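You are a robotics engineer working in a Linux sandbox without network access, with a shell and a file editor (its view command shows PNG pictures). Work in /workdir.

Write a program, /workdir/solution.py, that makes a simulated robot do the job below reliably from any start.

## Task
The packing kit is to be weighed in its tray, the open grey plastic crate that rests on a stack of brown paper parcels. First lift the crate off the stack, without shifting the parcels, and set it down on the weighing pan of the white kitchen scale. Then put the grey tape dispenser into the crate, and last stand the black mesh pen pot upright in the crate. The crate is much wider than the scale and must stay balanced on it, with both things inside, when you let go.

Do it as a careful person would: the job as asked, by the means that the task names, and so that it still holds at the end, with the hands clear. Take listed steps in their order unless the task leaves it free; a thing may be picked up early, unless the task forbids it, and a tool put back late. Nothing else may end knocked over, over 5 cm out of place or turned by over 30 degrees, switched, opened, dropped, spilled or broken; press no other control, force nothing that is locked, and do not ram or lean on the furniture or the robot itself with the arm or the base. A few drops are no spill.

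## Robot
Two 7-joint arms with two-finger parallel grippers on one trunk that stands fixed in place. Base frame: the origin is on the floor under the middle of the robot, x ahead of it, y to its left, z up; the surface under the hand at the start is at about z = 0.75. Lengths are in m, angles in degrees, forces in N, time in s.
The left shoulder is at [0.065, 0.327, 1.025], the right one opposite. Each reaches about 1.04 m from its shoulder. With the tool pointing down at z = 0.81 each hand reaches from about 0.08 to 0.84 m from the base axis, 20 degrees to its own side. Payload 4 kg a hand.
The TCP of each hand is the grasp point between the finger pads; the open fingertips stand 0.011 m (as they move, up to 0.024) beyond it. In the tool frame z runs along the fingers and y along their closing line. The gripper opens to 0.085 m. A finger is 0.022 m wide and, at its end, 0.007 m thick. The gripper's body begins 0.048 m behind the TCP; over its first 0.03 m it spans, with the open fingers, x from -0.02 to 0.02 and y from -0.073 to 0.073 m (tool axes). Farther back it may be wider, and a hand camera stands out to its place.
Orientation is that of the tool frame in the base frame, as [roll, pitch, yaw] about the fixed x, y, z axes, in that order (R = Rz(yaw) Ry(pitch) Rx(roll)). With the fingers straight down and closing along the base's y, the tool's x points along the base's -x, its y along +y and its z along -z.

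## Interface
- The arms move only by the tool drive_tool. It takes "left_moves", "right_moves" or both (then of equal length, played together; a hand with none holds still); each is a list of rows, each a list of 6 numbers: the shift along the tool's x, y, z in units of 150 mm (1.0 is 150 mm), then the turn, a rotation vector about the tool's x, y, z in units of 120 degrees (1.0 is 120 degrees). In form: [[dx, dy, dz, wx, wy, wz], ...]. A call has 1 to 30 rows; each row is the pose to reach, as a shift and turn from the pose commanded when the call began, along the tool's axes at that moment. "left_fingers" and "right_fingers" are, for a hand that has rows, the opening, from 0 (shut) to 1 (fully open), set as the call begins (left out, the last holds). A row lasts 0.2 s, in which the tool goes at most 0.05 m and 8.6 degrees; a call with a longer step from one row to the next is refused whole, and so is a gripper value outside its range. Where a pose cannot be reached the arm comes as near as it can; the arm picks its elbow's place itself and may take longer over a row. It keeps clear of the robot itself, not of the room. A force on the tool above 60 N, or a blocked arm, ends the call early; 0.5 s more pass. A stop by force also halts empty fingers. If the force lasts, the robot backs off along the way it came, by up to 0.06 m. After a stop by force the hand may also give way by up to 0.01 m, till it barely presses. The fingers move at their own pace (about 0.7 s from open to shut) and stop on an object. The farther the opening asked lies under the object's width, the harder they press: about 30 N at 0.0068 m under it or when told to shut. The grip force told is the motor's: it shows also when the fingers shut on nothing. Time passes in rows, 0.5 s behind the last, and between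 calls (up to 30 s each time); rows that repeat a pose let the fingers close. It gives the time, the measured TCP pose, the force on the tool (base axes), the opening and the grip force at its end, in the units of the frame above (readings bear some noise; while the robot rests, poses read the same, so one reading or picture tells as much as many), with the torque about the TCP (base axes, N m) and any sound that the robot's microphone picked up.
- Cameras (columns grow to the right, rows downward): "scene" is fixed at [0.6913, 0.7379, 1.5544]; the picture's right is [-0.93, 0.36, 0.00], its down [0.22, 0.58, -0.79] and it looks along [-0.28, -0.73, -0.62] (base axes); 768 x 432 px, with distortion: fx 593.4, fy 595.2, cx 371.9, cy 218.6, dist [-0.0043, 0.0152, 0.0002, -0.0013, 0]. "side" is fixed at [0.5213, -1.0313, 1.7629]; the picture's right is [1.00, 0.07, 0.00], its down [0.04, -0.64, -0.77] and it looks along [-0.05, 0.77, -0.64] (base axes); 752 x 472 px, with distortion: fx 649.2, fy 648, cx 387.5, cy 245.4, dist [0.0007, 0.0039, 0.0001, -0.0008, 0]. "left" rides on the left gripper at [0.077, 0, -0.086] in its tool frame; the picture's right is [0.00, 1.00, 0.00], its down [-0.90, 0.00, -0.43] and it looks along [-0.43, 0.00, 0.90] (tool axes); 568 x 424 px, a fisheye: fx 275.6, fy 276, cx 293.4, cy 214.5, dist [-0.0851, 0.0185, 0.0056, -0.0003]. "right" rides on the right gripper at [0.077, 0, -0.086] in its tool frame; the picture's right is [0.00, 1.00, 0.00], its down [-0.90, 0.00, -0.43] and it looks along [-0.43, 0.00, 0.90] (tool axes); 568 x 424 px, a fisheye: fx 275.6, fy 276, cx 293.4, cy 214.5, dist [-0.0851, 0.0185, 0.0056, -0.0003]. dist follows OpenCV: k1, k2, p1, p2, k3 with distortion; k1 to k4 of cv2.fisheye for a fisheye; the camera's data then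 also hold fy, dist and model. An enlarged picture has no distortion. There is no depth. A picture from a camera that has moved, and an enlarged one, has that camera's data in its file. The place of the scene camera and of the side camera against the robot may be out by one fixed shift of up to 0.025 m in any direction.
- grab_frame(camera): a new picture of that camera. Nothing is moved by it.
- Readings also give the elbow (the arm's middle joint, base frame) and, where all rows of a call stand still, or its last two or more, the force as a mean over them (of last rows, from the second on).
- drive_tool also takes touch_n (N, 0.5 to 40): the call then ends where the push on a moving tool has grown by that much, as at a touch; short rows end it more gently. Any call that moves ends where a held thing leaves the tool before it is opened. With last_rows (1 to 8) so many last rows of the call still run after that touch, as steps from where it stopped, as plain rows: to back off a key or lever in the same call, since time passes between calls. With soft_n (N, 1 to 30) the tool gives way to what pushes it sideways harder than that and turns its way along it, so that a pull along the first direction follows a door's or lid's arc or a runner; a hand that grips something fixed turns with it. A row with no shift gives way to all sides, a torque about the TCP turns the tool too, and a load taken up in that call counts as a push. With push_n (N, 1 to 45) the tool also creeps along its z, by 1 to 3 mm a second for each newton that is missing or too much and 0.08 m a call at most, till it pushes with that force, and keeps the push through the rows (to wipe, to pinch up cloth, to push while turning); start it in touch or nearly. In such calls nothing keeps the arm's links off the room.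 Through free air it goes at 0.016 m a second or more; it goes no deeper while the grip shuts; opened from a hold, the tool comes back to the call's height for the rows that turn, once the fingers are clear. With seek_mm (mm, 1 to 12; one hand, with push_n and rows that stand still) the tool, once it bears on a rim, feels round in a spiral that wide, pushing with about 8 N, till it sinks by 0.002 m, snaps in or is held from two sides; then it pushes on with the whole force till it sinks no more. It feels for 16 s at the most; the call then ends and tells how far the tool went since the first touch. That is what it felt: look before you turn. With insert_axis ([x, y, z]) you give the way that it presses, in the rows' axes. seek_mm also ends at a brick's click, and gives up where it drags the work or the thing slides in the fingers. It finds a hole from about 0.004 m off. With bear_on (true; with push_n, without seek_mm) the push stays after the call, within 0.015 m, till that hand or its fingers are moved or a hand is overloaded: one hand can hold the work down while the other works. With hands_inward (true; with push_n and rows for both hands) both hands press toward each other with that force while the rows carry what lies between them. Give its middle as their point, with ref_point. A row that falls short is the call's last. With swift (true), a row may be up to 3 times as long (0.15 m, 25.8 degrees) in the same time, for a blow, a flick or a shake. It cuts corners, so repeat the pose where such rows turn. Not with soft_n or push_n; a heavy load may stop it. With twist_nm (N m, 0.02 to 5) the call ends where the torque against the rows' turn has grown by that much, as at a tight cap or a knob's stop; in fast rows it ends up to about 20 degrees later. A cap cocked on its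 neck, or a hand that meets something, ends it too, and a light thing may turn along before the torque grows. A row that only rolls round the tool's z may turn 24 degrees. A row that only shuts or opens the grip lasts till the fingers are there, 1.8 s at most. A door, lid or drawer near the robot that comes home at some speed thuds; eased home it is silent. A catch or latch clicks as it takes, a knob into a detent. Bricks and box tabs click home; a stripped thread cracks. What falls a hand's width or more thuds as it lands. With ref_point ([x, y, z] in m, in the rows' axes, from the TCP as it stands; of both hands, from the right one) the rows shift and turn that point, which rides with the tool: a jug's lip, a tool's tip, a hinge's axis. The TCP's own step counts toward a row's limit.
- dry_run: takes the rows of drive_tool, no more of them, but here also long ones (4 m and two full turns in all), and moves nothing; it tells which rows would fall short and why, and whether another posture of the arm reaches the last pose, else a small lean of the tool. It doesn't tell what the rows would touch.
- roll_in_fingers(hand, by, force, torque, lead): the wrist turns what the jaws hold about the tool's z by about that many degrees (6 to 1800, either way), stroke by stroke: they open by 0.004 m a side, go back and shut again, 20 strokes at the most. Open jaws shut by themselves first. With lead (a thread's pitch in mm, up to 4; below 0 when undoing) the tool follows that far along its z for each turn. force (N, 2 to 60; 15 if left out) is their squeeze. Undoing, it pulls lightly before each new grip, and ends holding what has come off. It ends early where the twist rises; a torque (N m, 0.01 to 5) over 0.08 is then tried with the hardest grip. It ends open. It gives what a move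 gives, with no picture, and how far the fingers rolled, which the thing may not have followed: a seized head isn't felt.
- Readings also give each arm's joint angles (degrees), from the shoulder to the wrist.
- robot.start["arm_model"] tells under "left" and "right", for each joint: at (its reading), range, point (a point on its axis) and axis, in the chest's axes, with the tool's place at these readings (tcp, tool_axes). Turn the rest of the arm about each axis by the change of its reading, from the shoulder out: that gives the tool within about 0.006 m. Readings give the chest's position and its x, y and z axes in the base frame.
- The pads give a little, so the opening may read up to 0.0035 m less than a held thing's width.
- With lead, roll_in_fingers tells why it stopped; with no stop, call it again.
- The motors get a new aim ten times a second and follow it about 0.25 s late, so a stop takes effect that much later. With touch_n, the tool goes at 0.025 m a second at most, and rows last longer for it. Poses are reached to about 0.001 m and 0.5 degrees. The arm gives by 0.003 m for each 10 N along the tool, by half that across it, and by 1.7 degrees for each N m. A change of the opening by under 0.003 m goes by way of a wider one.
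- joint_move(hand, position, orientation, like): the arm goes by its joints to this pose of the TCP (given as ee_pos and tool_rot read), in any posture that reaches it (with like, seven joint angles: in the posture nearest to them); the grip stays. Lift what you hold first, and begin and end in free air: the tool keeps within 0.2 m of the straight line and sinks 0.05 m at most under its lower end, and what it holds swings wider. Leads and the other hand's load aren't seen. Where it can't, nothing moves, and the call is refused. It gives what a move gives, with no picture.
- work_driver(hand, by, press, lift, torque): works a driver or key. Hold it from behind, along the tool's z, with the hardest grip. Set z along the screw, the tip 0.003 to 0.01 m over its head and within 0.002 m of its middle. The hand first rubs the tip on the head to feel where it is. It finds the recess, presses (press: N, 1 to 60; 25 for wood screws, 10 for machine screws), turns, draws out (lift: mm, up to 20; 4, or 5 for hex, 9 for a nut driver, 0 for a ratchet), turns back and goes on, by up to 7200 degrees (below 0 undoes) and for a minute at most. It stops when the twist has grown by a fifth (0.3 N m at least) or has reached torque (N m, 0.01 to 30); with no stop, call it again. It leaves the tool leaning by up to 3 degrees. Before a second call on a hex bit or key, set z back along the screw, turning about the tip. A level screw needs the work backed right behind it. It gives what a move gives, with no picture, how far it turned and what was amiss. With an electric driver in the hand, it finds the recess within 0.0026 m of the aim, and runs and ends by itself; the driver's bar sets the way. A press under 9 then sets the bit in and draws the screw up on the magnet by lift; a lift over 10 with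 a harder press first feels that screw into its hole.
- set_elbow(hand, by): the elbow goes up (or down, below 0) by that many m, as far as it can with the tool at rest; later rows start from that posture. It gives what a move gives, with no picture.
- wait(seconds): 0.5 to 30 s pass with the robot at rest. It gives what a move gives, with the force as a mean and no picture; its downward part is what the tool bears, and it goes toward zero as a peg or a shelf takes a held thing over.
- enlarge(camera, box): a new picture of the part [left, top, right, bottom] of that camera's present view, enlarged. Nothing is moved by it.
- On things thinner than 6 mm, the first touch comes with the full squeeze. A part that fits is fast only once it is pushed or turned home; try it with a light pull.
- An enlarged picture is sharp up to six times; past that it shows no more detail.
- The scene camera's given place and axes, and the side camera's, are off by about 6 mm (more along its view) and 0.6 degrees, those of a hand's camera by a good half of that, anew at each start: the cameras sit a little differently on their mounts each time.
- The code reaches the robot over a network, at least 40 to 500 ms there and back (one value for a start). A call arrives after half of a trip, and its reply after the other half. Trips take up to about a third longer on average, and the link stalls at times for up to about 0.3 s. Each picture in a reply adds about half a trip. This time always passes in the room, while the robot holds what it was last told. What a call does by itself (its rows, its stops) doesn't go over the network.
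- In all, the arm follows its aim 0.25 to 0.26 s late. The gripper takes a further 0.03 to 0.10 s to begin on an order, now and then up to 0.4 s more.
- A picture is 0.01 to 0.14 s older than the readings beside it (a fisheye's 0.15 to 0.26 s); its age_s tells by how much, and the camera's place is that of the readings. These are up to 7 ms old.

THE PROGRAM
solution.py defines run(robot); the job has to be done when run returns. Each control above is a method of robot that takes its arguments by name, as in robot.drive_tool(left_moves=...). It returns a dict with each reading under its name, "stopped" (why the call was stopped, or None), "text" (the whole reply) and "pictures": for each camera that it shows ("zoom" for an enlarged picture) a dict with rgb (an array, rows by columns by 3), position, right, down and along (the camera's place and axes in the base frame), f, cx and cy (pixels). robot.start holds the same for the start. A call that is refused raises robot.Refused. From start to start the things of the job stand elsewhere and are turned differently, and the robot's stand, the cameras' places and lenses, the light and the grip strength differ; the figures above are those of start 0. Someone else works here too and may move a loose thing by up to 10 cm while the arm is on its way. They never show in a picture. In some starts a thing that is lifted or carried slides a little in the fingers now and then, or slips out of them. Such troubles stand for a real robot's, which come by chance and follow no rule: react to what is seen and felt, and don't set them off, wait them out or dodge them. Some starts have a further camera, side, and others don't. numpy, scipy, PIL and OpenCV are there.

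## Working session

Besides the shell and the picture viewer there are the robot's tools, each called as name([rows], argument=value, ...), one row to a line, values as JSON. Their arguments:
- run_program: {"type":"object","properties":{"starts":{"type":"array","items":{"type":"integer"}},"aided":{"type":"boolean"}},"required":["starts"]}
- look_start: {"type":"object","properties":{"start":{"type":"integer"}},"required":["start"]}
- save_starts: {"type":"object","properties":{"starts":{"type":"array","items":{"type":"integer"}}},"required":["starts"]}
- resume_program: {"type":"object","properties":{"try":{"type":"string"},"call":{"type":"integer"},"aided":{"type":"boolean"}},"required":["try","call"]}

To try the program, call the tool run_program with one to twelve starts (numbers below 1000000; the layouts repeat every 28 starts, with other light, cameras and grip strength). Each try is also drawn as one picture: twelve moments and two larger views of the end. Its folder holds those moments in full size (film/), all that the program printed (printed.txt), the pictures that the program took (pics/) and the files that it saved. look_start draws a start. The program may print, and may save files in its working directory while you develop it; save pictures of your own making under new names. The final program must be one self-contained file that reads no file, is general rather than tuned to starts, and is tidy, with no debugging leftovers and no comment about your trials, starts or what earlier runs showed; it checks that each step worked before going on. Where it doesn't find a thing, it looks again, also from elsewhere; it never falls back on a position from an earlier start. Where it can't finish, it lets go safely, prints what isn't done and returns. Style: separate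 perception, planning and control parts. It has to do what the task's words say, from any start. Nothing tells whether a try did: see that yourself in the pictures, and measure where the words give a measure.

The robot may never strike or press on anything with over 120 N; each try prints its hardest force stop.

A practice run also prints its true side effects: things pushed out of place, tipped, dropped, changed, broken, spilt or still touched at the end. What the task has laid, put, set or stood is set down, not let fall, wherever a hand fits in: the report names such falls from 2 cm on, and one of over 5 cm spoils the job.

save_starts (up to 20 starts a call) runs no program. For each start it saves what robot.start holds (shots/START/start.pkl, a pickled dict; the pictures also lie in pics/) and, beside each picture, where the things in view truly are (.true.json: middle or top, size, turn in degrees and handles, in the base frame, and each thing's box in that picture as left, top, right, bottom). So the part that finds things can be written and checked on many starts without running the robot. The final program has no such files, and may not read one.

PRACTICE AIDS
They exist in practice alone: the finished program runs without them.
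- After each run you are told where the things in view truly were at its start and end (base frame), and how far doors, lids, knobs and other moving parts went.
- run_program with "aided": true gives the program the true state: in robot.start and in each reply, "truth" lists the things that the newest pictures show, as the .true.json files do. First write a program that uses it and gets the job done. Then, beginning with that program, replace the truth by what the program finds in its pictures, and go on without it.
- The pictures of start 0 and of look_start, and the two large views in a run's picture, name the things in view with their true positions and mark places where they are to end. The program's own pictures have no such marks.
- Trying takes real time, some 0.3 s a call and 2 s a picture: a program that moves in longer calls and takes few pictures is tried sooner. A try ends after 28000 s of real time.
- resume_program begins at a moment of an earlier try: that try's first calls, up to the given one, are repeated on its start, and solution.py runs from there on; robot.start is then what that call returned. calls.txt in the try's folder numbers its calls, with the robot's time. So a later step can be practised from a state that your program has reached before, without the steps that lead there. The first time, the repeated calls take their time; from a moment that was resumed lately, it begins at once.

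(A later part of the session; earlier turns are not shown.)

```bash
cd /workdir/dev; cat p4_control.py
```

```text
# ======================================================================================
# Control: the arms and the fingers, moving the empty hands, and carrying
# ======================================================================================

class Slip(Setback):
    """A held thing has left the fingers."""


class Stuck(Setback):
    """An arm finds no way from where it is."""


class FellShort(Setback):
    """An arm came to one of its limits on the way."""


class Blocked(Setback):
    """A held thing found no rest at its goal: something may have been moved there."""


class Body:
    """Drives the two hands along paths of tool poses and keeps their latest readings."""

    ROWS_A_CALL = 28
    SETTLING_ROWS = 2

    def __init__(self, robot):
        self.robot = robot
        self.readings = robot.start

    def tool(self, hand):
        rotation = Rotation.from_euler("xyz", self.readings[f"{hand}_tool_rot"], degrees=True)
        return pose(self.readings[f"{hand}_ee_pos"], rotation.as_matrix())

    def opening(self, hand):
        return self.readings[f"{hand}_width"]

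    def joints(self, hand):
        return np.array(self.readings[f"{hand}_joint angles"])

    def _rows(self, hand, path):
        relative = np.linalg.inv(self.tool(hand)) @ np.asarray(path)
        turns = Rotation.from_matrix(relative[:, :3, :3]).as_rotvec(degrees=True)
        for index in range(1, len(turns)):
            if np.linalg.norm(turns[index] - turns[index - 1]) > 180.0:
                turns[index] -= 360.0 * unit(turns[index])
        return np.hstack([relative[:, :3, 3] / 0.15, turns / 120.0]).tolist()

    def _act(self, control, **arguments):
        """Makes one call and tells whether it ended at the touch that was asked for."""
        try:
            self.readings = control(**arguments)
        except self.robot.Refused as refusal:
            raise Setback(f"a move was refused: {refusal}") from refusal
        stopped = self.readings["stopped"]
        if stopped and "left the tool" in stopped:
            raise Slip("the held thing slipped out of the fingers")
        if stopped and "as much as was asked" not in stopped:
            raise Setback(f"a move was stopped: {stopped}")
        return bool(stopped)

    def follow(self, paths, touch=None):
        """Plays the hands' paths together. With touch (N), tells whether a touch ended them early."""
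        count = max(len(path) for path in paths.values())
        guard = {"touch_n": touch} if touch else {}
        for first in range(0, count, self.ROWS_A_CALL):
            last = first + self.ROWS_A_CALL
            steps = np.arange(first, last if last < count else count + self.SETTLING_ROWS)
            parts = {hand: path.take(steps, axis=0, mode="clip") for hand, path in paths.items()}
            moves = {f"{hand}_moves": self._rows(hand, part) for hand, part in parts.items()}
            if self._act(self.robot.drive_tool, **moves, **guard):
                return True
            for hand, part in parts.items():
                if distance(self.tool(hand), part[-1]) > 0.008:
                    raise FellShort(f"the {hand} hand fell short of its path")
        return False

    def can_follow(self, *stages):
        """Whether the robot says that the hands can follow the paths of one stage after another."""
        picks = {hand: [] for hand in stages[0]}
        for paths in stages:
            count = max(len(path) for path in paths.values())
            steps = np.unique(np.linspace(count - 1, 0, 30 // len(stages)).round().astype(int))
            for hand, path in paths.items():
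                picks[hand].extend(path.take(steps, axis=0, mode="clip"))
        try:
            reply = self.robot.dry_run(**{f"{hand}_moves": self._rows(hand, poses) for hand, poses in picks.items()})
        except self.robot.Refused:
            return False
        return "fall short" not in reply["text"]

    def change_posture(self, hand, joints):
        """Takes the arm to the posture nearest these joint angles; the hand ends where it is."""
        self._act(self.robot.joint_move, hand=hand, position=self.readings[f"{hand}_ee_pos"],
                  orientation=self.readings[f"{hand}_tool_rot"], like=joints.tolist())

    def set_fingers(self, hands, opening):
        """Opens the fingers to a width; at zero they shut with their full force."""
        if opening and all(abs(self.opening(hand) - opening) < 0.003 for hand in hands):
            return
        arguments = {}
        for hand in hands:
            arguments[f"{hand}_moves"] = [[0.0] * 6] * 5
            arguments[f"{hand}_fingers"] = min(opening / FULL_OPENING, 1.0)
        self._act(self.robot.drive_tool, **arguments)

    def weigh(self, hands):
        """The steady load that these hands bear on average; below zero where they press down."""
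        self._act(self.robot.wait, seconds=0.5)
        return -np.mean([self.readings[f"{hand}_mean force"][2] for hand in hands])


class Pilot:
    """Moves the empty hands about, clear of the things and of each other."""

    def __init__(self, body, arms, eyes, scene):
        self.body, self.arms, self.eyes, self.scene = body, arms, eyes, scene

    def solids_round(self, hand, without=()):
        return [*self.scene.solids(without), hand_solid(self.body.tool(OTHER[hand]))]

    def way_to(self, hand, goal, opening):
        """A way for the empty hand that meets nothing, or None."""
        return self.arms[hand].route(self.body.tool(hand), goal, hand_balls(opening), self.solids_round(hand), FREE)

    def go_to_first(self, hand, goals):
        """Takes the hand to the first of the goals that it can get to, or as near to that as it comes."""
        for goal in goals[:12]:
            way = self.way_to(hand, goal, self.body.opening(hand))
            if way is not None and self.body.can_follow({hand: way}):
                with suppress(FellShort):
                    self.body.follow({hand: way})
                return
        raise Stuck(f"the {hand} hand finds no free way")

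    def go_straight(self, goals, step, touch=None):
        return self.body.follow({hand: self.arms[hand].line(self.body.tool(hand), goal, step)
                                 for hand, goal in goals.items()}, touch)

    def unwind(self, hand):
        """Gives an arm whose joints have wound up its usual posture back. The hand must be high in free air."""
        usual = self.arms[hand].usual_joints(self.body.tool(hand))
        if np.abs(self.body.joints(hand) - usual)[::2].max() > 70.0:
            with suppress(Setback):
                self.body.change_posture(hand, usual)

    def rest(self, hand):
        """Takes the hand out of the way; or, if the arm is too wound up for that, part of the way."""
        rest, tool = self.arms[hand].rest, self.body.tool(hand)
        if distance(tool, rest) > 0.02:
            part_ways = [pose(rest[:3, 3] + share * (tool - rest)[:3, 3] * (0.5, 1.0, 0.0), tool[:3, :3])
                         for share in (0.0, 0.5, 1.0)]
            self.go_to_first(hand, [rest, *part_ways])
            self.unwind(hand)

    def look_at(self, point, hand=None, eyes_used=(), turned_by=0.0):
        """Takes a picture round a point with the given hand, or else with the one on its side."""
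        if hand is None:
            hand = "left" if point[1] > 0.0 else "right"
            self.rest(OTHER[hand])
        arm, tool = self.arms[hand], self.body.tool(hand)
        lookouts = arm.lookouts(tool, point, self.solids_round(hand), obstacles(self.scene.things), eyes_used)
        self.go_to_first(hand, lookouts[np.abs(arm.heading(lookouts) - arm.heading(tool)) >= turned_by])
        self.body.set_fingers([hand], FULL_OPENING)
        return self.eyes.look(hand)


class Porter:
    """Takes a thing with one hand or both, carries it and sets it down."""

    TRIES_ALLOWED = 4
    ROWS_A_STRETCH = 10     # after which the hold on a loose thing is checked

    def __init__(self, pilot):
        self.pilot, self.body, self.eyes, self.scene = pilot, pilot.body, pilot.eyes, pilot.scene
        self.hold = None        # on the thing in the fingers
        self.grasps = {}        # for each hand on it, the tool in the thing's frame

    # ---- Taking ----

    def take(self, hold, grasps, ways):
        """Goes along the ways to just over a thing, sees that all is still as planned, and grips it."""
        self.body.set_fingers(list(grasps), hold.opening)
        self.body.follow(ways)
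        views = {hand: self.eyes.look(hand) for hand in grasps}
        self.scene.confirm(next(iter(views.values())), hold.kind)
        if hold.kind == "crate":
            self.scene.glance(views["right"], ("scale", *LOOSE))
        self.grip(hold, grasps)

    def grip(self, hold, grasps):
        """Reaches down from just over a thing, looks once more and shuts the fingers."""
        kind, frame, hands = hold.kind, self.scene.things[hold.kind], list(grasps)
        waiting = {hand: frame @ grasp @ hold.back_off for hand, grasp in grasps.items()}
        self.pilot.go_straight(waiting, CAREFUL)
        try:
            if self.pilot.go_straight({hand: frame @ grasp for hand, grasp in grasps.items()}, GUARDED, touch=5.0):
                raise Setback(f"a finger met something on its way to the {kind}")
            if not (is_lying(frame) or is_still_there(self.eyes.look(hands[0]), kind, self.scene.things)):
                raise Setback(f"the {kind} isn't between the fingers")
            self.body.set_fingers(hands, 0.0)
            if self.holding(hold, hands) != hands:
                raise Setback(f"the fingers got no proper hold on the {kind}")
        except Setback:
            self.body.set_fingers(hands, hold.opening)
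            self.pilot.go_straight(waiting, CAREFUL)
            raise
        self.hold = hold
        self.grasps.update({hand: np.linalg.inv(frame) @ self.body.tool(hand) for hand in hands})

    def holding(self, hold, hands):
        """Those of the hands whose fingers are as far apart as they are in this hold."""
        least, most = hold.widths
        return [hand for hand in hands if least <= self.body.opening(hand) <= most]

    def retake_crate(self, hand):
        """Takes hold again with the hand that has lost the crate, while the other one keeps its wall up."""
        print(f"The crate has slipped from the {hand} hand, which takes hold again.")
        things, keeper = self.scene.things, OTHER[hand]
        self.open_and_back_off([hand], self.hold.opening)
        del self.grasps[hand]
        sighting = best_of([recognise(self.eyes.look(side), "crate", things, things["crate"], CRATE_FALLS_WITHIN,
                                      fallen=True) for side in HANDS])
        if sighting is None:
            raise Slip("it isn't seen how the crate hangs")
        crate = things["crate"] = sighting.frame
        squared = pose(self.body.tool(keeper)[:3, 3], (crate @ self.grasps[keeper])[:3, :3])
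        self.pilot.go_straight({keeper: squared}, GUARDED)
        self.grasps[keeper] = np.linalg.inv(crate) @ self.body.tool(keeper)
        self.grip(self.hold, {hand: wall_grasps(self.pilot.arms[hand], crate, crate)[0]})

    def mend_hold(self):
        """Deals with a thing that has slipped but still hangs on, and tells whether there was one."""
        holding = self.holding(self.hold, self.grasps)
        if self.hold is BY_THE_WALLS and len(holding) == 1:
            self.retake_crate(OTHER[holding[0]])
            return True
        if self.hold is BY_THE_BODY and self.holding(BY_THE_ROLL, self.grasps):
            print("The dispenser has slid down in the fingers, which now hold its roll.")
            self.hold = BY_THE_ROLL
            self.grasps = {hand: grasp @ pose(-ROLL_SLIDE * Z) for hand, grasp in self.grasps.items()}
            return True
        return False

    # ---- Carrying ----

    def held_pose(self):
        hand, grasp = next(iter(self.grasps.items()))
        return self.body.tool(hand) @ np.linalg.inv(grasp)

    def carry(self, frames, touch=None):
        """Takes the held thing through these poses. With touch (N), tells whether a touch ended that early."""
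        try:
            touched = self.body.follow({hand: frames @ grasp for hand, grasp in self.grasps.items()}, touch)
        finally:
            self.scene.things[self.hold.kind] = self.held_pose()
        if len(self.holding(self.hold, self.grasps)) < len(self.grasps):
            raise Slip(f"the fingers have lost their hold on the {self.hold.kind}")
        return touched

    def carry_straight(self, goal, step):
        self.carry(thing_line(self.held_pose(), goal, step))

    def bring_thing(self, goal):
        (hand, grasp), = self.grasps.items()
        way = laden_way(self.pilot.arms[hand], self.hold, grasp, self.body.tool(hand), goal,
                        self.pilot.solids_round(hand, without=(self.hold.kind,)), self.scene.clutter)
        if way is None:
            raise Setback(f"there is no free way for the {self.hold.kind}")
        for stretch in np.array_split(way @ np.linalg.inv(grasp), len(way) // self.ROWS_A_STRETCH + 1):
            sinking = stretch[-1][2, 3] < stretch[:, 2, 3].max() - 0.005
            if self.carry(stretch, 2.0 * self.hold.touch if sinking else None):
                raise Blocked(f"the {self.hold.kind} met something on its way")

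    def regard_crate(self):
        """Sees how the crate hangs in the fingers, in which it may have slid, and that the scale is still there."""
        view = self.eyes.look("right")
        sighting = track(view, "crate", self.scene.things, held=True)
        if sighting is not None:
            self.scene.things["crate"] = sighting.frame
            self.grasps = {hand: np.linalg.inv(sighting.frame) @ self.body.tool(hand) for hand in HANDS}
        self.scene.glance(view, ["scale"])

    def bring_crate(self, goal):
        """Lifts the crate clear and carries it over its goal, with a look before each stretch."""
        start = lifted(self.held_pose())
        self.carry_straight(start, GUARDED)
        for share, step in ((0.5, LADEN), (1.0, LADEN), (1.0, CAREFUL)):
            self.regard_crate()
            self.carry_straight(part_way(start, over(goal, start[2, 3]), share), step)

    # ---- Setting down ----

    def lower(self, goal):
        """Lowers the held thing toward a goal, and tells whether something has taken its weight."""
        for _ in range(4):
            here = self.held_pose()
            close = over(goal, min(here[2, 3], goal[2, 3] + 0.025))
            path = [*thing_line(here, close, GUARDED), *thing_line(close, shifted(goal, -0.015 * Z), CREEPING)]
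            if not self.carry(np.array(path), self.hold.touch):
                break
            for _ in range(4):
                load = self.body.weigh(self.grasps)
                if load < 0.5:
                    return True
                self.carry_straight(shifted(self.held_pose(), -(0.0005 + 0.0003 * load) * Z), CREEPING)
        return False

    def set_down(self, goal):
        """Brings the held thing to a goal, and lets go once it rests there."""
        kind = self.hold.kind
        for _ in range(2):
            (self.bring_crate if kind == "crate" else self.bring_thing)(goal)
            above = self.held_pose()
            if self.lower(goal) and self.held_pose()[2, 3] - goal[2, 3] < self.hold.leeway:
                self.let_go(list(self.grasps))
                self.scene.things[kind] = goal
                self.scene.dropped.discard(kind)
                return
            self.carry_straight(above, CAREFUL)
        raise Blocked(f"the {kind} didn't come to rest where it should")

    def deliver(self, goal, home):
        """Sets the held thing down at its goal; failing that, back at its home."""
        for tries_left in reversed(range(self.TRIES_ALLOWED)):
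            try:
                return self.set_down(goal)
            except Setback as setback:
                if self.hold is None:
                    raise
                if tries_left and (self.mend_hold() or isinstance(setback, FellShort)):
                    continue
                if self.holding(self.hold, self.grasps) == list(self.grasps):
                    self.set_down(home)
                raise

    def open_and_back_off(self, hands, opening):
        self.body.set_fingers(hands, opening)
        self.pilot.go_straight({hand: self.body.tool(hand) @ self.hold.back_off for hand in hands}, CAREFUL)

    def let_go(self, hands):
        try:
            self.open_and_back_off(hands, min(max(map(self.body.opening, hands)) + 0.02, FULL_OPENING))
        finally:
            self.hold, self.grasps = None, {}

    def abandon(self):
        """Leaves the hands empty after a setback. What they still hold is lowered first, till it rests."""
        if self.hold is None:
            return
        kind, hands = self.hold.kind, list(self.grasps)
        self.grasps = {hand: self.grasps[hand] for hand in hands if 0.002 <= self.body.opening(hand) <= 0.083}
        if self.grasps:
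            with suppress(Setback):
                self.lower(shifted(self.held_pose(), -0.3 * Z))
        self.scene.dropped.add(kind)
        self.scene.lose(kind)
        self.let_go(hands)
```

```bash
cd /workdir/dev; cat p5_job.py
```

```text
# ======================================================================================
# The job
# ======================================================================================

class Job:
    """Does whichever step is next till all is seen to be done."""

    STEPS_ALLOWED = 30
    REPEATS_ALLOWED = 5     # of one and the same setback

    def __init__(self, robot):
        self.body, self.scene = Body(robot), Scene()
        self.things = self.scene.things
        self.eyes = Eyes(robot, self.body, self.scene)
        self.arms = {hand: Arm(hand, robot.start) for hand in HANDS}
        self.pilot = Pilot(self.body, self.arms, self.eyes, self.scene)
        self.porter = Porter(self.pilot)
        self.tried = []     # the tool poses of the grasps that came to nothing

    # ---- Looking ----

    def find(self, kind, views=(), likely=None, looks=14):
        """Finds a thing in the given views; else looks at its likely place, then at hints and unseen places."""
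        views, visited = list(views), []
        if self.scene.spot(kind, views):
            return
        near = self.things.get("scale", self.body.tool("right"))[:3, 3] if likely is None else likely
        for count in range(looks):
            hint = self.scene.hint
            if likely is not None and count < 2:
                point = near
            elif hint is not None and count % 2 == 0 and not times_visited(hint.frame[:3, 3], visited):
                point = hint.frame[:3, 3]
            else:
                point = next_place_to_search(views, obstacles(self.things), near, visited)
            visited.append(point)
            with suppress(Stuck):
                target = np.array([*point[:2], support_height(self.things, point) + 0.05])
                views.append(self.pilot.look_at(target, eyes_used=[view.eye for view in views]))
                if self.scene.spot(kind, views[-1:]):
                    return
        raise Setback(f"the {kind} is nowhere to be seen")

    def find_again(self, kind):
        """Finds a lost thing. A lying pot is then looked at from more sides, to tell its mouth from its foot."""
        try:
            self.find(kind, likely=self.scene.lost[kind][:3, 3])
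        except Setback:
            if kind in LOOSE and kind in self.scene.dropped and crate_is_on_pan(self.things):
                self.lift_crate_away(f"the {kind} may be leaning on it")
            raise
        views = [self.eyes.views[-1]]
        while kind == "pot" and self.scene.is_lying(kind) and len(views) < 4:
            with suppress(Stuck):
                self.pilot.look_at(middles_of(kind, self.things[kind]), eyes_used=[view.eye for view in views])
            views.append(self.eyes.views[-1])
            if self.scene.size_up_pot(views):
                return

    def survey(self):
        """Finds everything, and on the way the errors of the cameras' mounts."""
        for hand in HANDS:
            self.pilot.unwind(hand)
        for kind in ("crate", "scale"):
            self.find(kind, self.eyes.views)
        for hand, kind in (("right", "scale"), ("left", "crate")):
            self.pilot.look_at(place(self.things[kind], 0.03 * Z), hand, turned_by=80.0)
        self.find("stack", self.eyes.views, likely=part_way(self.things["crate"], self.things["scale"], 0.65)[:3, 3])
        landmarks = {kind: levelled(kind, self.things[kind]) for kind in ("crate", "stack", "scale")}
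        self.things.update(self.eyes.calibrate(landmarks))
        self.things["crate"] = right_way_round(self.eyes.views, self.things)
        with suppress(Setback):
            self.find("fan", self.eyes.views, looks=4)
        for kind in LOOSE:
            try:
                self.find(kind, self.eyes.views, looks=6)
            except Setback:
                self.scene.lost[kind] = self.things["scale"]    # a lost thing gets the closer search
        self.scene.surveyed = True

    def look_into_crate(self):
        view = self.pilot.look_at(place(self.things["crate"], 0.02 * Z))
        for kind in ("crate", *self.contents()):
            self.scene.confirm(view, kind)

    def inspect(self):
        """Looks at the scale's front, which the crate leaves free, and then into the crate from above."""
        self.pilot.rest("left")
        front = place(self.things["scale"], BUTTON_MIDDLE * (1.2, 0.0, 1.2))
        self.scene.confirm(self.pilot.look_at(front, "right"), "scale")
        self.look_into_crate()

    def contents(self):
        return [kind for kind in LOOSE if {kind, "crate"} <= set(self.things) and is_in_crate(self.things, kind)]

    # ---- The crate ----

    def move_crate(self):
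        berth = plan_berth(self.things)
        for kind in LOOSE:
            if is_in_the_way(self.arms.values(), self.things, kind, berth):
                self.set_aside(kind, berth)
                return
        self.carry_crate(berth, home=place_on_parcels(self.things))
        self.inspect()

    def lift_crate_away(self, reason):
        print(f"The crate goes back onto the parcels for now: {reason}.")
        self.carry_crate(place_on_parcels(self.things), home=self.things["crate"])

    def carry_crate(self, goal, home):
        """Takes the crate to a goal, or failing that to its home. What is in it then has to be found again."""
        self.porter.take(BY_THE_WALLS, *self.choose_wall_grasps(goal))
        load = {kind: np.linalg.inv(self.things["crate"]) @ self.things.pop(kind) for kind in self.contents()}
        try:
            self.porter.deliver(goal, home)
        finally:
            self.scene.lost.update({kind: self.things["crate"] @ frame for kind, frame in load.items()})

    def choose_wall_grasps(self, goal):
        """A grasp for each hand by which the arms can take the crate all the way, and the ways there."""
        crate, hold = self.things["crate"], BY_THE_WALLS
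        start = lifted(crate)
        stations = np.array([crate, *thing_line(start, over(goal, start[2, 3]), 0.1), goal])
        lefts, rights = (wall_grasps(self.arms[hand], crate, goal)[:4] for hand in HANDS)
        for left, right in sorted(np.ndindex(len(lefts), len(rights)), key=sum):
            grasps = {"left": lefts[left], "right": rights[right]}
            ways = {hand: self.arms[hand].route(self.body.tool(hand), crate @ grasp @ hold.back_off,
                                                hand_balls(hold.opening), self.scene.solids(), FREE)
                    for hand, grasp in grasps.items()}
            if (all(way is not None for way in ways.values())
                    and self.body.can_follow(ways, {hand: stations @ grasp for hand, grasp in grasps.items()})):
                return grasps, ways
        raise Stuck("the hands can't reach the crate")

    # ---- The dispenser and the pot ----

    def set_aside(self, kind, berth):
        """Moves a thing to a near and bare place, from which it can be taken with the crate in its berth."""
        print(f"The {kind} is set aside first.")
        frame, eyes_used = self.things[kind], []
        # The black pot is best kept on the ground on which it was seen.
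        same_ground = "pot" if kind == "pot" and support_height(self.things, frame[:3, 3]) == TABLE_Z else "scale"
        for within, anchor in ((0.2, same_ground), (0.25, same_ground), (0.35, "scale"), (0.6, "scale")):
            if within < 0.3:
                point = place(frame, 0.03 * Z)
            else:
                point = next_place_to_search(self.eyes.views, [*self.scene.solids(), footprint(berth)], frame[:3, 3])
            view = self.pilot.look_at(point, eyes_used=eyes_used)
            eyes_used.append(view.eye)
            self.scene.glance(view, [kind])
            bare = self.scene.clutter = BareTable(self.eyes.views, self.things, kind, anchor)
            for hold, posture in ways_to_move(self.things, kind):
                spots = spots_aside(self.arms.values(), self.things, kind, posture, berth, bare, within)
                if self.transfer(hold, spots, [footprint(berth)]):
                    return
        raise Stuck(f"there is no way to set the {kind} aside")

    def pack(self, kind):
        for hold, posture in ways_to_move(self.things, kind):
            if is_upright(posture) and self.transfer(hold, spots_in_crate(self.things, kind)):
                return
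        berth = self.things["crate"]
        try:
            self.set_aside(kind, berth)
        except Stuck:
            before = {**self.things, "crate": place_on_parcels(self.things)}
            if kind in self.contents() or not is_in_the_way(self.arms.values(), before, kind, berth):
                raise
            self.lift_crate_away(f"the {kind} is too close to it")

    def transfer(self, hold, spots, kept_free=()):
        """Takes a loose thing to the best of the spots that it can get to. Tells whether there was one."""
        kind, tools = hold.kind, {hand: self.body.tool(hand) for hand in HANDS}
        for plan in plan_transfers(self.arms.values(), tools, self.scene, hold, spots, self.tried, kept_free):
            hand = plan.arm.hand
            self.pilot.rest(OTHER[hand])
            taking, setting = self.things[kind] @ plan.grasp, plan.spot @ plan.grasp
            way = self.pilot.way_to(hand, taking @ hold.back_off, hold.opening)
            onward = laden_way(plan.arm, hold, plan.grasp, taking, plan.spot,
                               self.pilot.solids_round(hand, without=(kind,)), self.scene.clutter)
            if way is None or onward is None:
                continue
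            if self.body.can_follow(*({hand: np.array(leg)} for leg in (way, [taking], onward, [setting]))):
                self.tried.append(taking)
                self.porter.take(hold, {hand: plan.grasp}, {hand: way})
                self.porter.deliver(plan.spot, home=self.things[kind])
                self.tried.clear()
                if is_upright(plan.spot):
                    self.scene.confirm(self.eyes.look(hand), kind)
                else:
                    self.scene.lose(kind)    # it may roll
                return True
        return False

    # ---- The whole ----

    def undone(self):
        """The things that aren't known to have been set down where they belong, in the task's order."""
        done = {kind for kind in self.contents() if is_upright(self.things[kind])}
        if crate_is_on_pan(self.things):
            done.add("crate")
        return [kind for kind in ("crate", *LOOSE) if kind not in done or kind in self.scene.dropped]

    def next_step(self):
        """Does one step, and tells whether the job was then seen to be done."""
        self.porter.abandon()
        if not self.scene.surveyed:
            self.survey()
        if "crate" in self.things and self.scene.dropped.intersection(self.scene.lost):
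            self.look_into_crate()    # what fell may have knocked it
        for kind in sorted(self.scene.lost, key=lambda kind: kind in LOOSE):
            self.find_again(kind)
        steps = self.undone()
        if not steps:
            self.inspect()
            return not self.undone()
        if steps[0] == "crate":
            self.move_crate()
        else:
            self.pack(steps[0])
        return False

    def withdraw(self):
        """Leaves both hands empty and clear of everything."""
        with suppress(Setback):
            self.porter.abandon()
        for hand in HANDS:
            with suppress(Setback):
                self.pilot.rest(hand)

    def work(self):
        setbacks = Counter()
        for _ in range(self.STEPS_ALLOWED):
            try:
                if self.next_step():
                    return
            except Setback as setback:
                print(f"Setback: {setback}.")
                setbacks[str(setback)] += 1
                if setbacks[str(setback)] > self.REPEATS_ALLOWED:
                    return
                if isinstance(setback, Stuck) or setbacks[str(setback)] > 2:
                    self.withdraw()
                if isinstance(setback, Blocked):
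                    for kind in LOOSE:
                        self.scene.lose(kind)


def run(robot):
    job = Job(robot)
    try:
        job.work()
    finally:
        job.withdraw()
    wants = {"crate": "the crate isn't seen to be set down on the scale's pan",
             "dispenser": "the tape dispenser isn't seen to be set down in the crate",
             "pot": "the pen pot isn't seen to be stood upright in the crate"}
    left = [wants[kind] for kind in job.undone()]
    print("Not done: " + "; ".join(left) + "." if left else "Done: the kit stands in its crate on the scale.")
```

```bash
cd /workdir/dev; cat lib.py; ls -la ../runs/033_start118 ../runs/033_start118/pics; free -m; df -h /workdir /tmp; ps aux --sort=-rss | head
```

```text
import sys,pickle,json,glob,time
exec(''.join(open(f'/workdir/dev/{n}.py').read() for n in ('p1_common','p2_vision','p3_planning','p4_control','p5_job','rec')))
def truth(i):
    T={}
    for j in (i%28,i%28+28):
      for f in glob.glob(f'/workdir/shots/{j}/pics/*.true.json'):
        for t in json.load(open(f))['things']: T.setdefault(t['name'],t)
    pan=T['kitchen scale pan']['top']; c=T['delivery crate']['centre']
    return {'crate':level_pose(c[0],c[1],0.86),'stack':level_pose(c[0],c[1],0.75),'scale':level_pose(pan[0]-0.018,pan[1],0.75),
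      'dispenser':level_pose(*T['tape dispenser']['centre'][:2],0.75,T['tape dispenser']['yaw']),'pot':level_pose(*T['pen pot']['centre'][:2],0.75),'fan':level_pose(pan[0]+0.367,pan[1]+0.01,0.75)}
def tool_of(s,h): return pose(s[h+'_ee_pos'],Rotation.from_euler('xyz',s[h+'_tool_rot'],degrees=True).as_matrix())
def start_view(s,c): return View(c,s['pictures'][c],tool_of(s,c),s[c+'_width'])
def draw(view,sights,k=1,mask=False):
    im=cv2.resize(view.picture['rgb'][...,::-1].copy(),None,fx=k,fy=k,interpolation=cv2.INTER_CUBIC)
    if mask:
        m=cv2.resize(view.usable,None,fx=k,fy=k,interpolation=cv2.INTER_NEAREST); im[m==0,2]=np.minimum(255,im[m==0,2].astype(int)+70)
    for s in sights:
        m=s and s.matches
        if m is None or m.view is not view: continue
        e=m.errors(s.frame); px=view.project(place(s.frame,m.points)); tol=1.3*max(1,0.0008*276/distance(view.frame,s.frame))
        for p,w,er in zip(px,m.weights,e):
            cv2.circle(im,tuple(np.round((p+0.5)*k-0.5).astype(int)),1,(0,255,0) if w>0.5 and abs(er)<tol else (255,0,255),-1)
    return im
def views_of(d,upto=10**6):
    V=[]; last=None
    for n,(name,a,rep) in enumerate(records(d,upto)):
        if not isinstance(rep,dict): continue
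        if 'left_ee_pos' in rep: last=rep
        if name in('start','grab_frame'):
            for h,p in rep['pictures'].items():
                v=View(h,p,tool_of(last,h),last[h+'_width']); v.call=n; v.truth={t['name']:t for t in rep.get('truth') or []}; V.append(v)
    return V
def tile(ims,cols):
    ims=list(ims)+[np.zeros_like(ims[0])]*(-len(ims)%cols)
    return np.vstack([np.hstack(ims[i:i+cols]) for i in range(0,len(ims),cols)])
def err(f,t): d=(f-t)[:3,3]*1000; return f"{d[0]:.0f},{d[1]:.0f},{wrap(yaw_of(f)-yaw_of(t)):.0f}"

import re
def true_frames(t):
    out={}
    if 'delivery crate' in t: c=t['delivery crate']; out['crate']=level_pose(*c['centre'][:2],c['centre'][2]-0.06,c['yaw']+90)
    if 'kitchen scale pan' in t: p=t['kitchen scale pan']['top']; out['scale']=level_pose(p[0]-0.018,p[1],0.75)
    if 'tape dispenser' in t and not t['tape dispenser']['tilt']: c=t['tape dispenser']; out['dispenser']=level_pose(*c['centre'][:2],c['centre'][2]-0.036,c['yaw'])
    if 'pen pot' in t and not t['pen pot']['tilt']: c=t['pen pot']; out['pot']=level_pose(*c['centre'][:2],c['centre'][2]-0.049)
    return out
def run_views(d,calibrated=True,upto=10**6):
    d='/workdir/runs/'+d; V=views_of(d,upto)
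    line=[l for l in open(d+'/log.txt') if 'MOUNTS' in l][0]; M=eval(line[line.index('{'):])
    known={}
    for v in V:
        t,r=M[v.hand]; v.mount=pose(np.array(t)/1000,Rotation.from_rotvec(r,degrees=True).as_matrix())
        if calibrated: v.frame=v.stated@v.mount; v.doubt=np.zeros(6)
        v.true=true_frames(v.truth); known.update(v.true); v.known=dict(known)
    return V
def overlay(view,kind,frame,k=2,screens=(),which='fitted'):
    im=cv2.resize(view.picture['rgb'][...,::-1].copy(),None,fx=k,fy=k,interpolation=cv2.INTER_CUBIC)
    im=(255*(im/255.)**0.7).astype(np.uint8)
    sh=SHAPES[kind]; vis=sh.visible(view,frame,list(screens))&getattr(sh,which)
    for p in view.project(place(frame,sh.silhouette(local(frame,view.eye))[0][vis])): cv2.circle(im,tuple(np.round((p+0.5)*k-0.5).astype(int)),1,(0,0,255),-1)
    return im

def crop(view,kind,frame,size=300,dots=True,screens=(),which='fitted',span=0.11):
    """A rectified close view, centred on the thing."""
    mid=place(frame,[(0,0,0.04)])[0]; z=unit(mid-view.eye); x=unit(np.cross(view.frame[:3,1],z)); y=np.cross(z,x)
    t=np.linspace(-span,span,size); P=mid+t[None,:,None]*x+t[:,None,None]*y
    im=cv2.remap(view.picture['rgb'][...,::-1].copy(),view.project(P).astype(np.float32),None,cv2.INTER_CUBIC)
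    im=(255*(im/255.)**0.7).astype(np.uint8)
    if dots:
        sh=shape_of(kind,frame); vis=sh.visible(view,frame,list(screens))&getattr(sh,which)
        pts=sh.silhouette(local(frame,view.eye))[0]
        d=place(frame,pts[vis])-view.eye; D=np.linalg.norm(mid-view.eye); uv=np.stack([d@x,d@y],1)/(d@z)[:,None]*D
        for p in (uv+span)/(2*span)*(size-1): cv2.circle(im,tuple(np.round(p).astype(int)),1,(0,0,255),-1)
    return im
RUNS=[p.split('/')[-2] for p in sorted(glob.glob('/workdir/runs/*/log.txt')) if 'TRUE' in open(p).read()]

def samples(kind,far=0.5,runs=None,per=9):
    """(view, true pose, screens) with the thing well in view."""
    out=[]
    for d in runs or RUNS:
        seen=[]; n=0
        for v in run_views(d):
            f=v.true.get(kind)
            if f is None or distance(v.frame,f)>far: continue
            if kind=='crate' and (v.truth['delivery crate']['tilt'] or min(abs(f[2,3]-0.86),abs(f[2,3]-0.768))>0.002): continue
            scr=obstacles(v.known,without=(kind,))
            if v.sees(place(f,SHAPES[kind].points),scr).mean()<(0.35 if kind=='crate' else 0.6): continue
            rel=local(f,v.eye)
            if any(np.linalg.norm(rel-r)<0.03 and distance(f,g)<0.03 for r,g in seen): continue
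            seen.append((rel,f)); v.run=d; del v.soft; out.append((v,f,scr)); n+=1
            if n>=per: break
    return out
def tune(kind,build,P,S,steps,rounds=3,pull=0.03,only=None):
    def value(P):
        SHAPES[kind]=build(P); tot=[]
        for v,f,scr in S:
            s=fit(v,kind,f,scr,slack=0.003); tot.append(s.score-pull*min(distance(s.frame,f)/0.001,5))
        return np.mean(tot)
    best=value(P); print('start',round(best,4))
    for step in steps:
        for k in only or P:
            for sg in (1,-1):
                moved=False
                while True:
                    Q=dict(P); Q[k]+=sg*step; q=value(Q)
                    if q<=best+1e-4: break
                    P,best,moved=Q,q,True
                if moved: break
        print(step,round(best,4),{k:round(x,4) for k,x in P.items()},flush=True)
    value(P); return P

def with_closeups(d,V):
    by={v.call:v for v in V}; last=None
    for n,(name,a,rep) in enumerate(records('/workdir/runs/'+d,max(by)+10)):
        if name=='grab_frame': last=by.get(n)
        if name=='enlarge' and last is not None and isinstance(rep,dict): last.closeups.append(Closeup(last,rep['pictures']['zoom']))
    return V
../runs/033_start118:
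total 2664
drwxr-xr-x   4 agent agent    4096 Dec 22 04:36 .
drwxr-xr-x 110 agent agent    4096 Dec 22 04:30 ..
-rw-r--r--   1 agent agent     210 Jan  1  1970 calls.txt
drwxr-xr-x   2 agent agent    4096 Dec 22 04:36 film
-rw-r--r--   1 agent agent 1220301 Jan  1  1970 film.png
-rw-r--r--   1 agent agent    1069 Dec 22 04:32 log.txt
drwxr-xr-x   2 agent agent    4096 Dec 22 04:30 pics
-rw-r--r--   1 agent agent       0 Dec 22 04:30 printed.txt
-rw-r--r--   1 agent agent 1363243 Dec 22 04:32 record.pkl
-rw-r--r--   1 agent agent  117497 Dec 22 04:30 solution.py

../runs/033_start118/pics:
total 2108
drwxr-xr-x 2 agent agent   4096 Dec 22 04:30 .
drwxr-xr-x 4 agent agent   4096 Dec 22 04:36 ..
-rw-r--r-- 1 agent agent    271 Jan  1  1970 000_left.json
-rw-r--r-- 1 agent agent 305108 Jan  1  1970 000_left.png
-rw-r--r-- 1 agent agent    273 Jan  1  1970 000_right.json
-rw-r--r-- 1 agent agent 303735 Jan  1  1970 000_right.png
-rw-r--r-- 1 agent agent    276 Jan  1  1970 000_scene.json
-rw-r--r-- 1 agent agent 457494 Jan  1  1970 000_scene.png
-rw-r--r-- 1 agent agent    277 Jan  1  1970 000_side.json
-rw-r--r-- 1 agent agent 466180 Jan  1  1970 000_side.png
-rw-r--r-- 1 agent agent    274 Jan  1  1970 006_right.json
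-rw-r--r-- 1 agent agent 290367 Jan  1  1970 006_right.png
-rw-r--r-- 1 agent agent    274 Jan  1  1970 010_left.json
-rw-r--r-- 1 agent agent 293540 Jan  1  1970 010_left.png
               total        used        free      shared  buff/cache   available
Mem:            3987         359        3645          13         213        3627
Swap:              0           0           0
Filesystem      Size  Used Avail Use% Mounted on
/dev/vda        252G  4.8G   77G   6% /
/dev/vda        252G  4.8G   77G   6% /
USER       PID %CPU %MEM    VSZ   RSS TTY      STAT START   TIME COMMAND
root         1  0.4  0.3  69592 14580 ?        S<Ll Dec21   3:12 /process_api --firecracker-init --addr 0.0.0.0:2024 --max-ws-buffer-size 32768 --block-local-connections --log-vsock-port 5002 --control-vsock-port 5001 --listen-vsock-port 2024 --tcp-readiness-only --auth-required
agent    29712  0.0  0.1   7112  4232 ?        R    04:49   0:00 ps aux --sort=-rss
agent      568  0.0  0.0   6112  3592 ?        Ss   Dec21   0:01 bash /dev/fd/3
agent    29703  0.0  0.0   6112  3412 ?        S    04:49   0:00 bash /dev/fd/3
agent    29713  0.0  0.0   7696  3160 ?        S    04:49   0:00 head
agent    29704  0.0  0.0   5852  2924 ?        S    04:49   0:00 bash /dev/fd/3
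root         2  0.0  0.0      0     0 ?        S    Dec21   0:00 [kthreadd]
```

```bash
cd /workdir/dev; cat ../runs/033_start116/printed.txt; grep -nE "THINGS|MOUNTS|scale" ../runs/033_start116/log.txt | cut -c1-220 | head -60
```

```text
The pot is set aside first.
The crate has slipped from the left hand, which takes hold again.
Setback: the scale has moved.
Setback: there is no room for the crate on the scale.
Setback: there is no room for the crate on the scale.
Setback: there is no room for the crate on the scale.
Setback: there is no room for the crate on the scale.
Setback: there is no room for the crate on the scale.
Setback: there is no room for the crate on the scale.
Not done: the crate isn't seen to be set down on the scale's pan; the tape dispenser isn't seen to be set down in the crate; the pen pot isn't seen to be stood upright in the crate.
2:[  0    0.0]    TRUE kitchen scale pan [0.508, -0.1, 0.768] -90.0 None
8:[  0    0.0]  find scale
9:[  0    0.0]   spot scale -> True 1.5s
17:[  6   14.7]  MOUNTS {'left': ([-0.3, 1.5, -2.5], [-0.14, 0.18, -0.51]), 'right': ([-0.1, 2.3, -2.3], [0.28, -0.09, -0.38])}
25:[  6   14.7] THINGS {'crate': '(0.4591,0.2999,0.8600 y0.2 t0.0)', 'scale': '(0.4903,-0.1013,0.7500 y0.3 t0.0)', 'stack': '(0.4549,0.2984,0.7500 y0.9 t0.0)', 'fan': '(0.8800,-0.0896,0.7500 y-0.2 t0.0)', 'dispenser': '(
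69:[ 31  118.0]     track <view right 31> scale -> <scale (0.4930,-0.1018,0.7500 y0.4 t0.0) 0.92/0.92> 
70:[ 31  118.0]     recognise <view right 31> scale (0.4903,-0.1013,0.7500 y0.3 t0.0) 0.1300 -> <scale (0.4930,-0.1018,0.7500 y0.4 t0.0) 0.92/0.92> 
71:[ 31  118.0]    confirm <view right 31> scale -> None 
80:[ 37  136.5]      track <view right 37> scale -> <scale (0.4928,-0.1022,0.7500 y0.4 t0.0) 0.90/0.90> 
81:[ 37  136.5]      recognise <view right 37> scale (0.4903,-0.1013,0.7500 y0.3 t0.0) 0.1300 -> <scale (0.4928,-0.1022,0.7500 y0.4 t0.0) 0.90/0.90> 
82:[ 37  136.5]     confirm <view right 37> scale -> None 
120:[ 71  268.9]    track <view right 71> scale -> <scale (0.4940,-0.0752,0.7500 y9.6 t0.0) 0.68/0.20> 
121:[ 71  268.9]    recognise <view right 71> scale (0.4903,-0.1013,0.7500 y0.3 t0.0) 0.1300 -> None 
122:[ 71  268.9]   confirm <view right 71> scale RAISED Setback('the scale has moved')
123:[ 71  268.9]  inspect  RAISED Setback('the scale has moved')
124:[ 71  268.9] move_crate  RAISED Setback('the scale has moved')
126:[ 71  268.9]  plan_berth  RAISED Setback('there is no room for the crate on the scale')
127:[ 71  268.9] move_crate  RAISED Setback('there is no room for the crate on the scale')
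129:[ 71  268.9]  plan_berth  RAISED Setback('there is no room for the crate on the scale')
130:[ 71  268.9] move_crate  RAISED Setback('there is no room for the crate on the scale')
132:[ 71  268.9]  plan_berth  RAISED Setback('there is no room for the crate on the scale')
133:[ 71  268.9] move_crate  RAISED Setback('there is no room for the crate on the scale')
138:[ 73  280.0]  plan_berth  RAISED Setback('there is no room for the crate on the scale')
139:[ 73  280.0] move_crate  RAISED Setback('there is no room for the crate on the scale')
144:[ 73  280.0]  plan_berth  RAISED Setback('there is no room for the crate on the scale')
145:[ 73  280.0] move_crate  RAISED Setback('there is no room for the crate on the scale')
150:[ 73  280.0]  plan_berth  RAISED Setback('there is no room for the crate on the scale')
151:[ 73  280.0] move_crate  RAISED Setback('there is no room for the crate on the scale')
```

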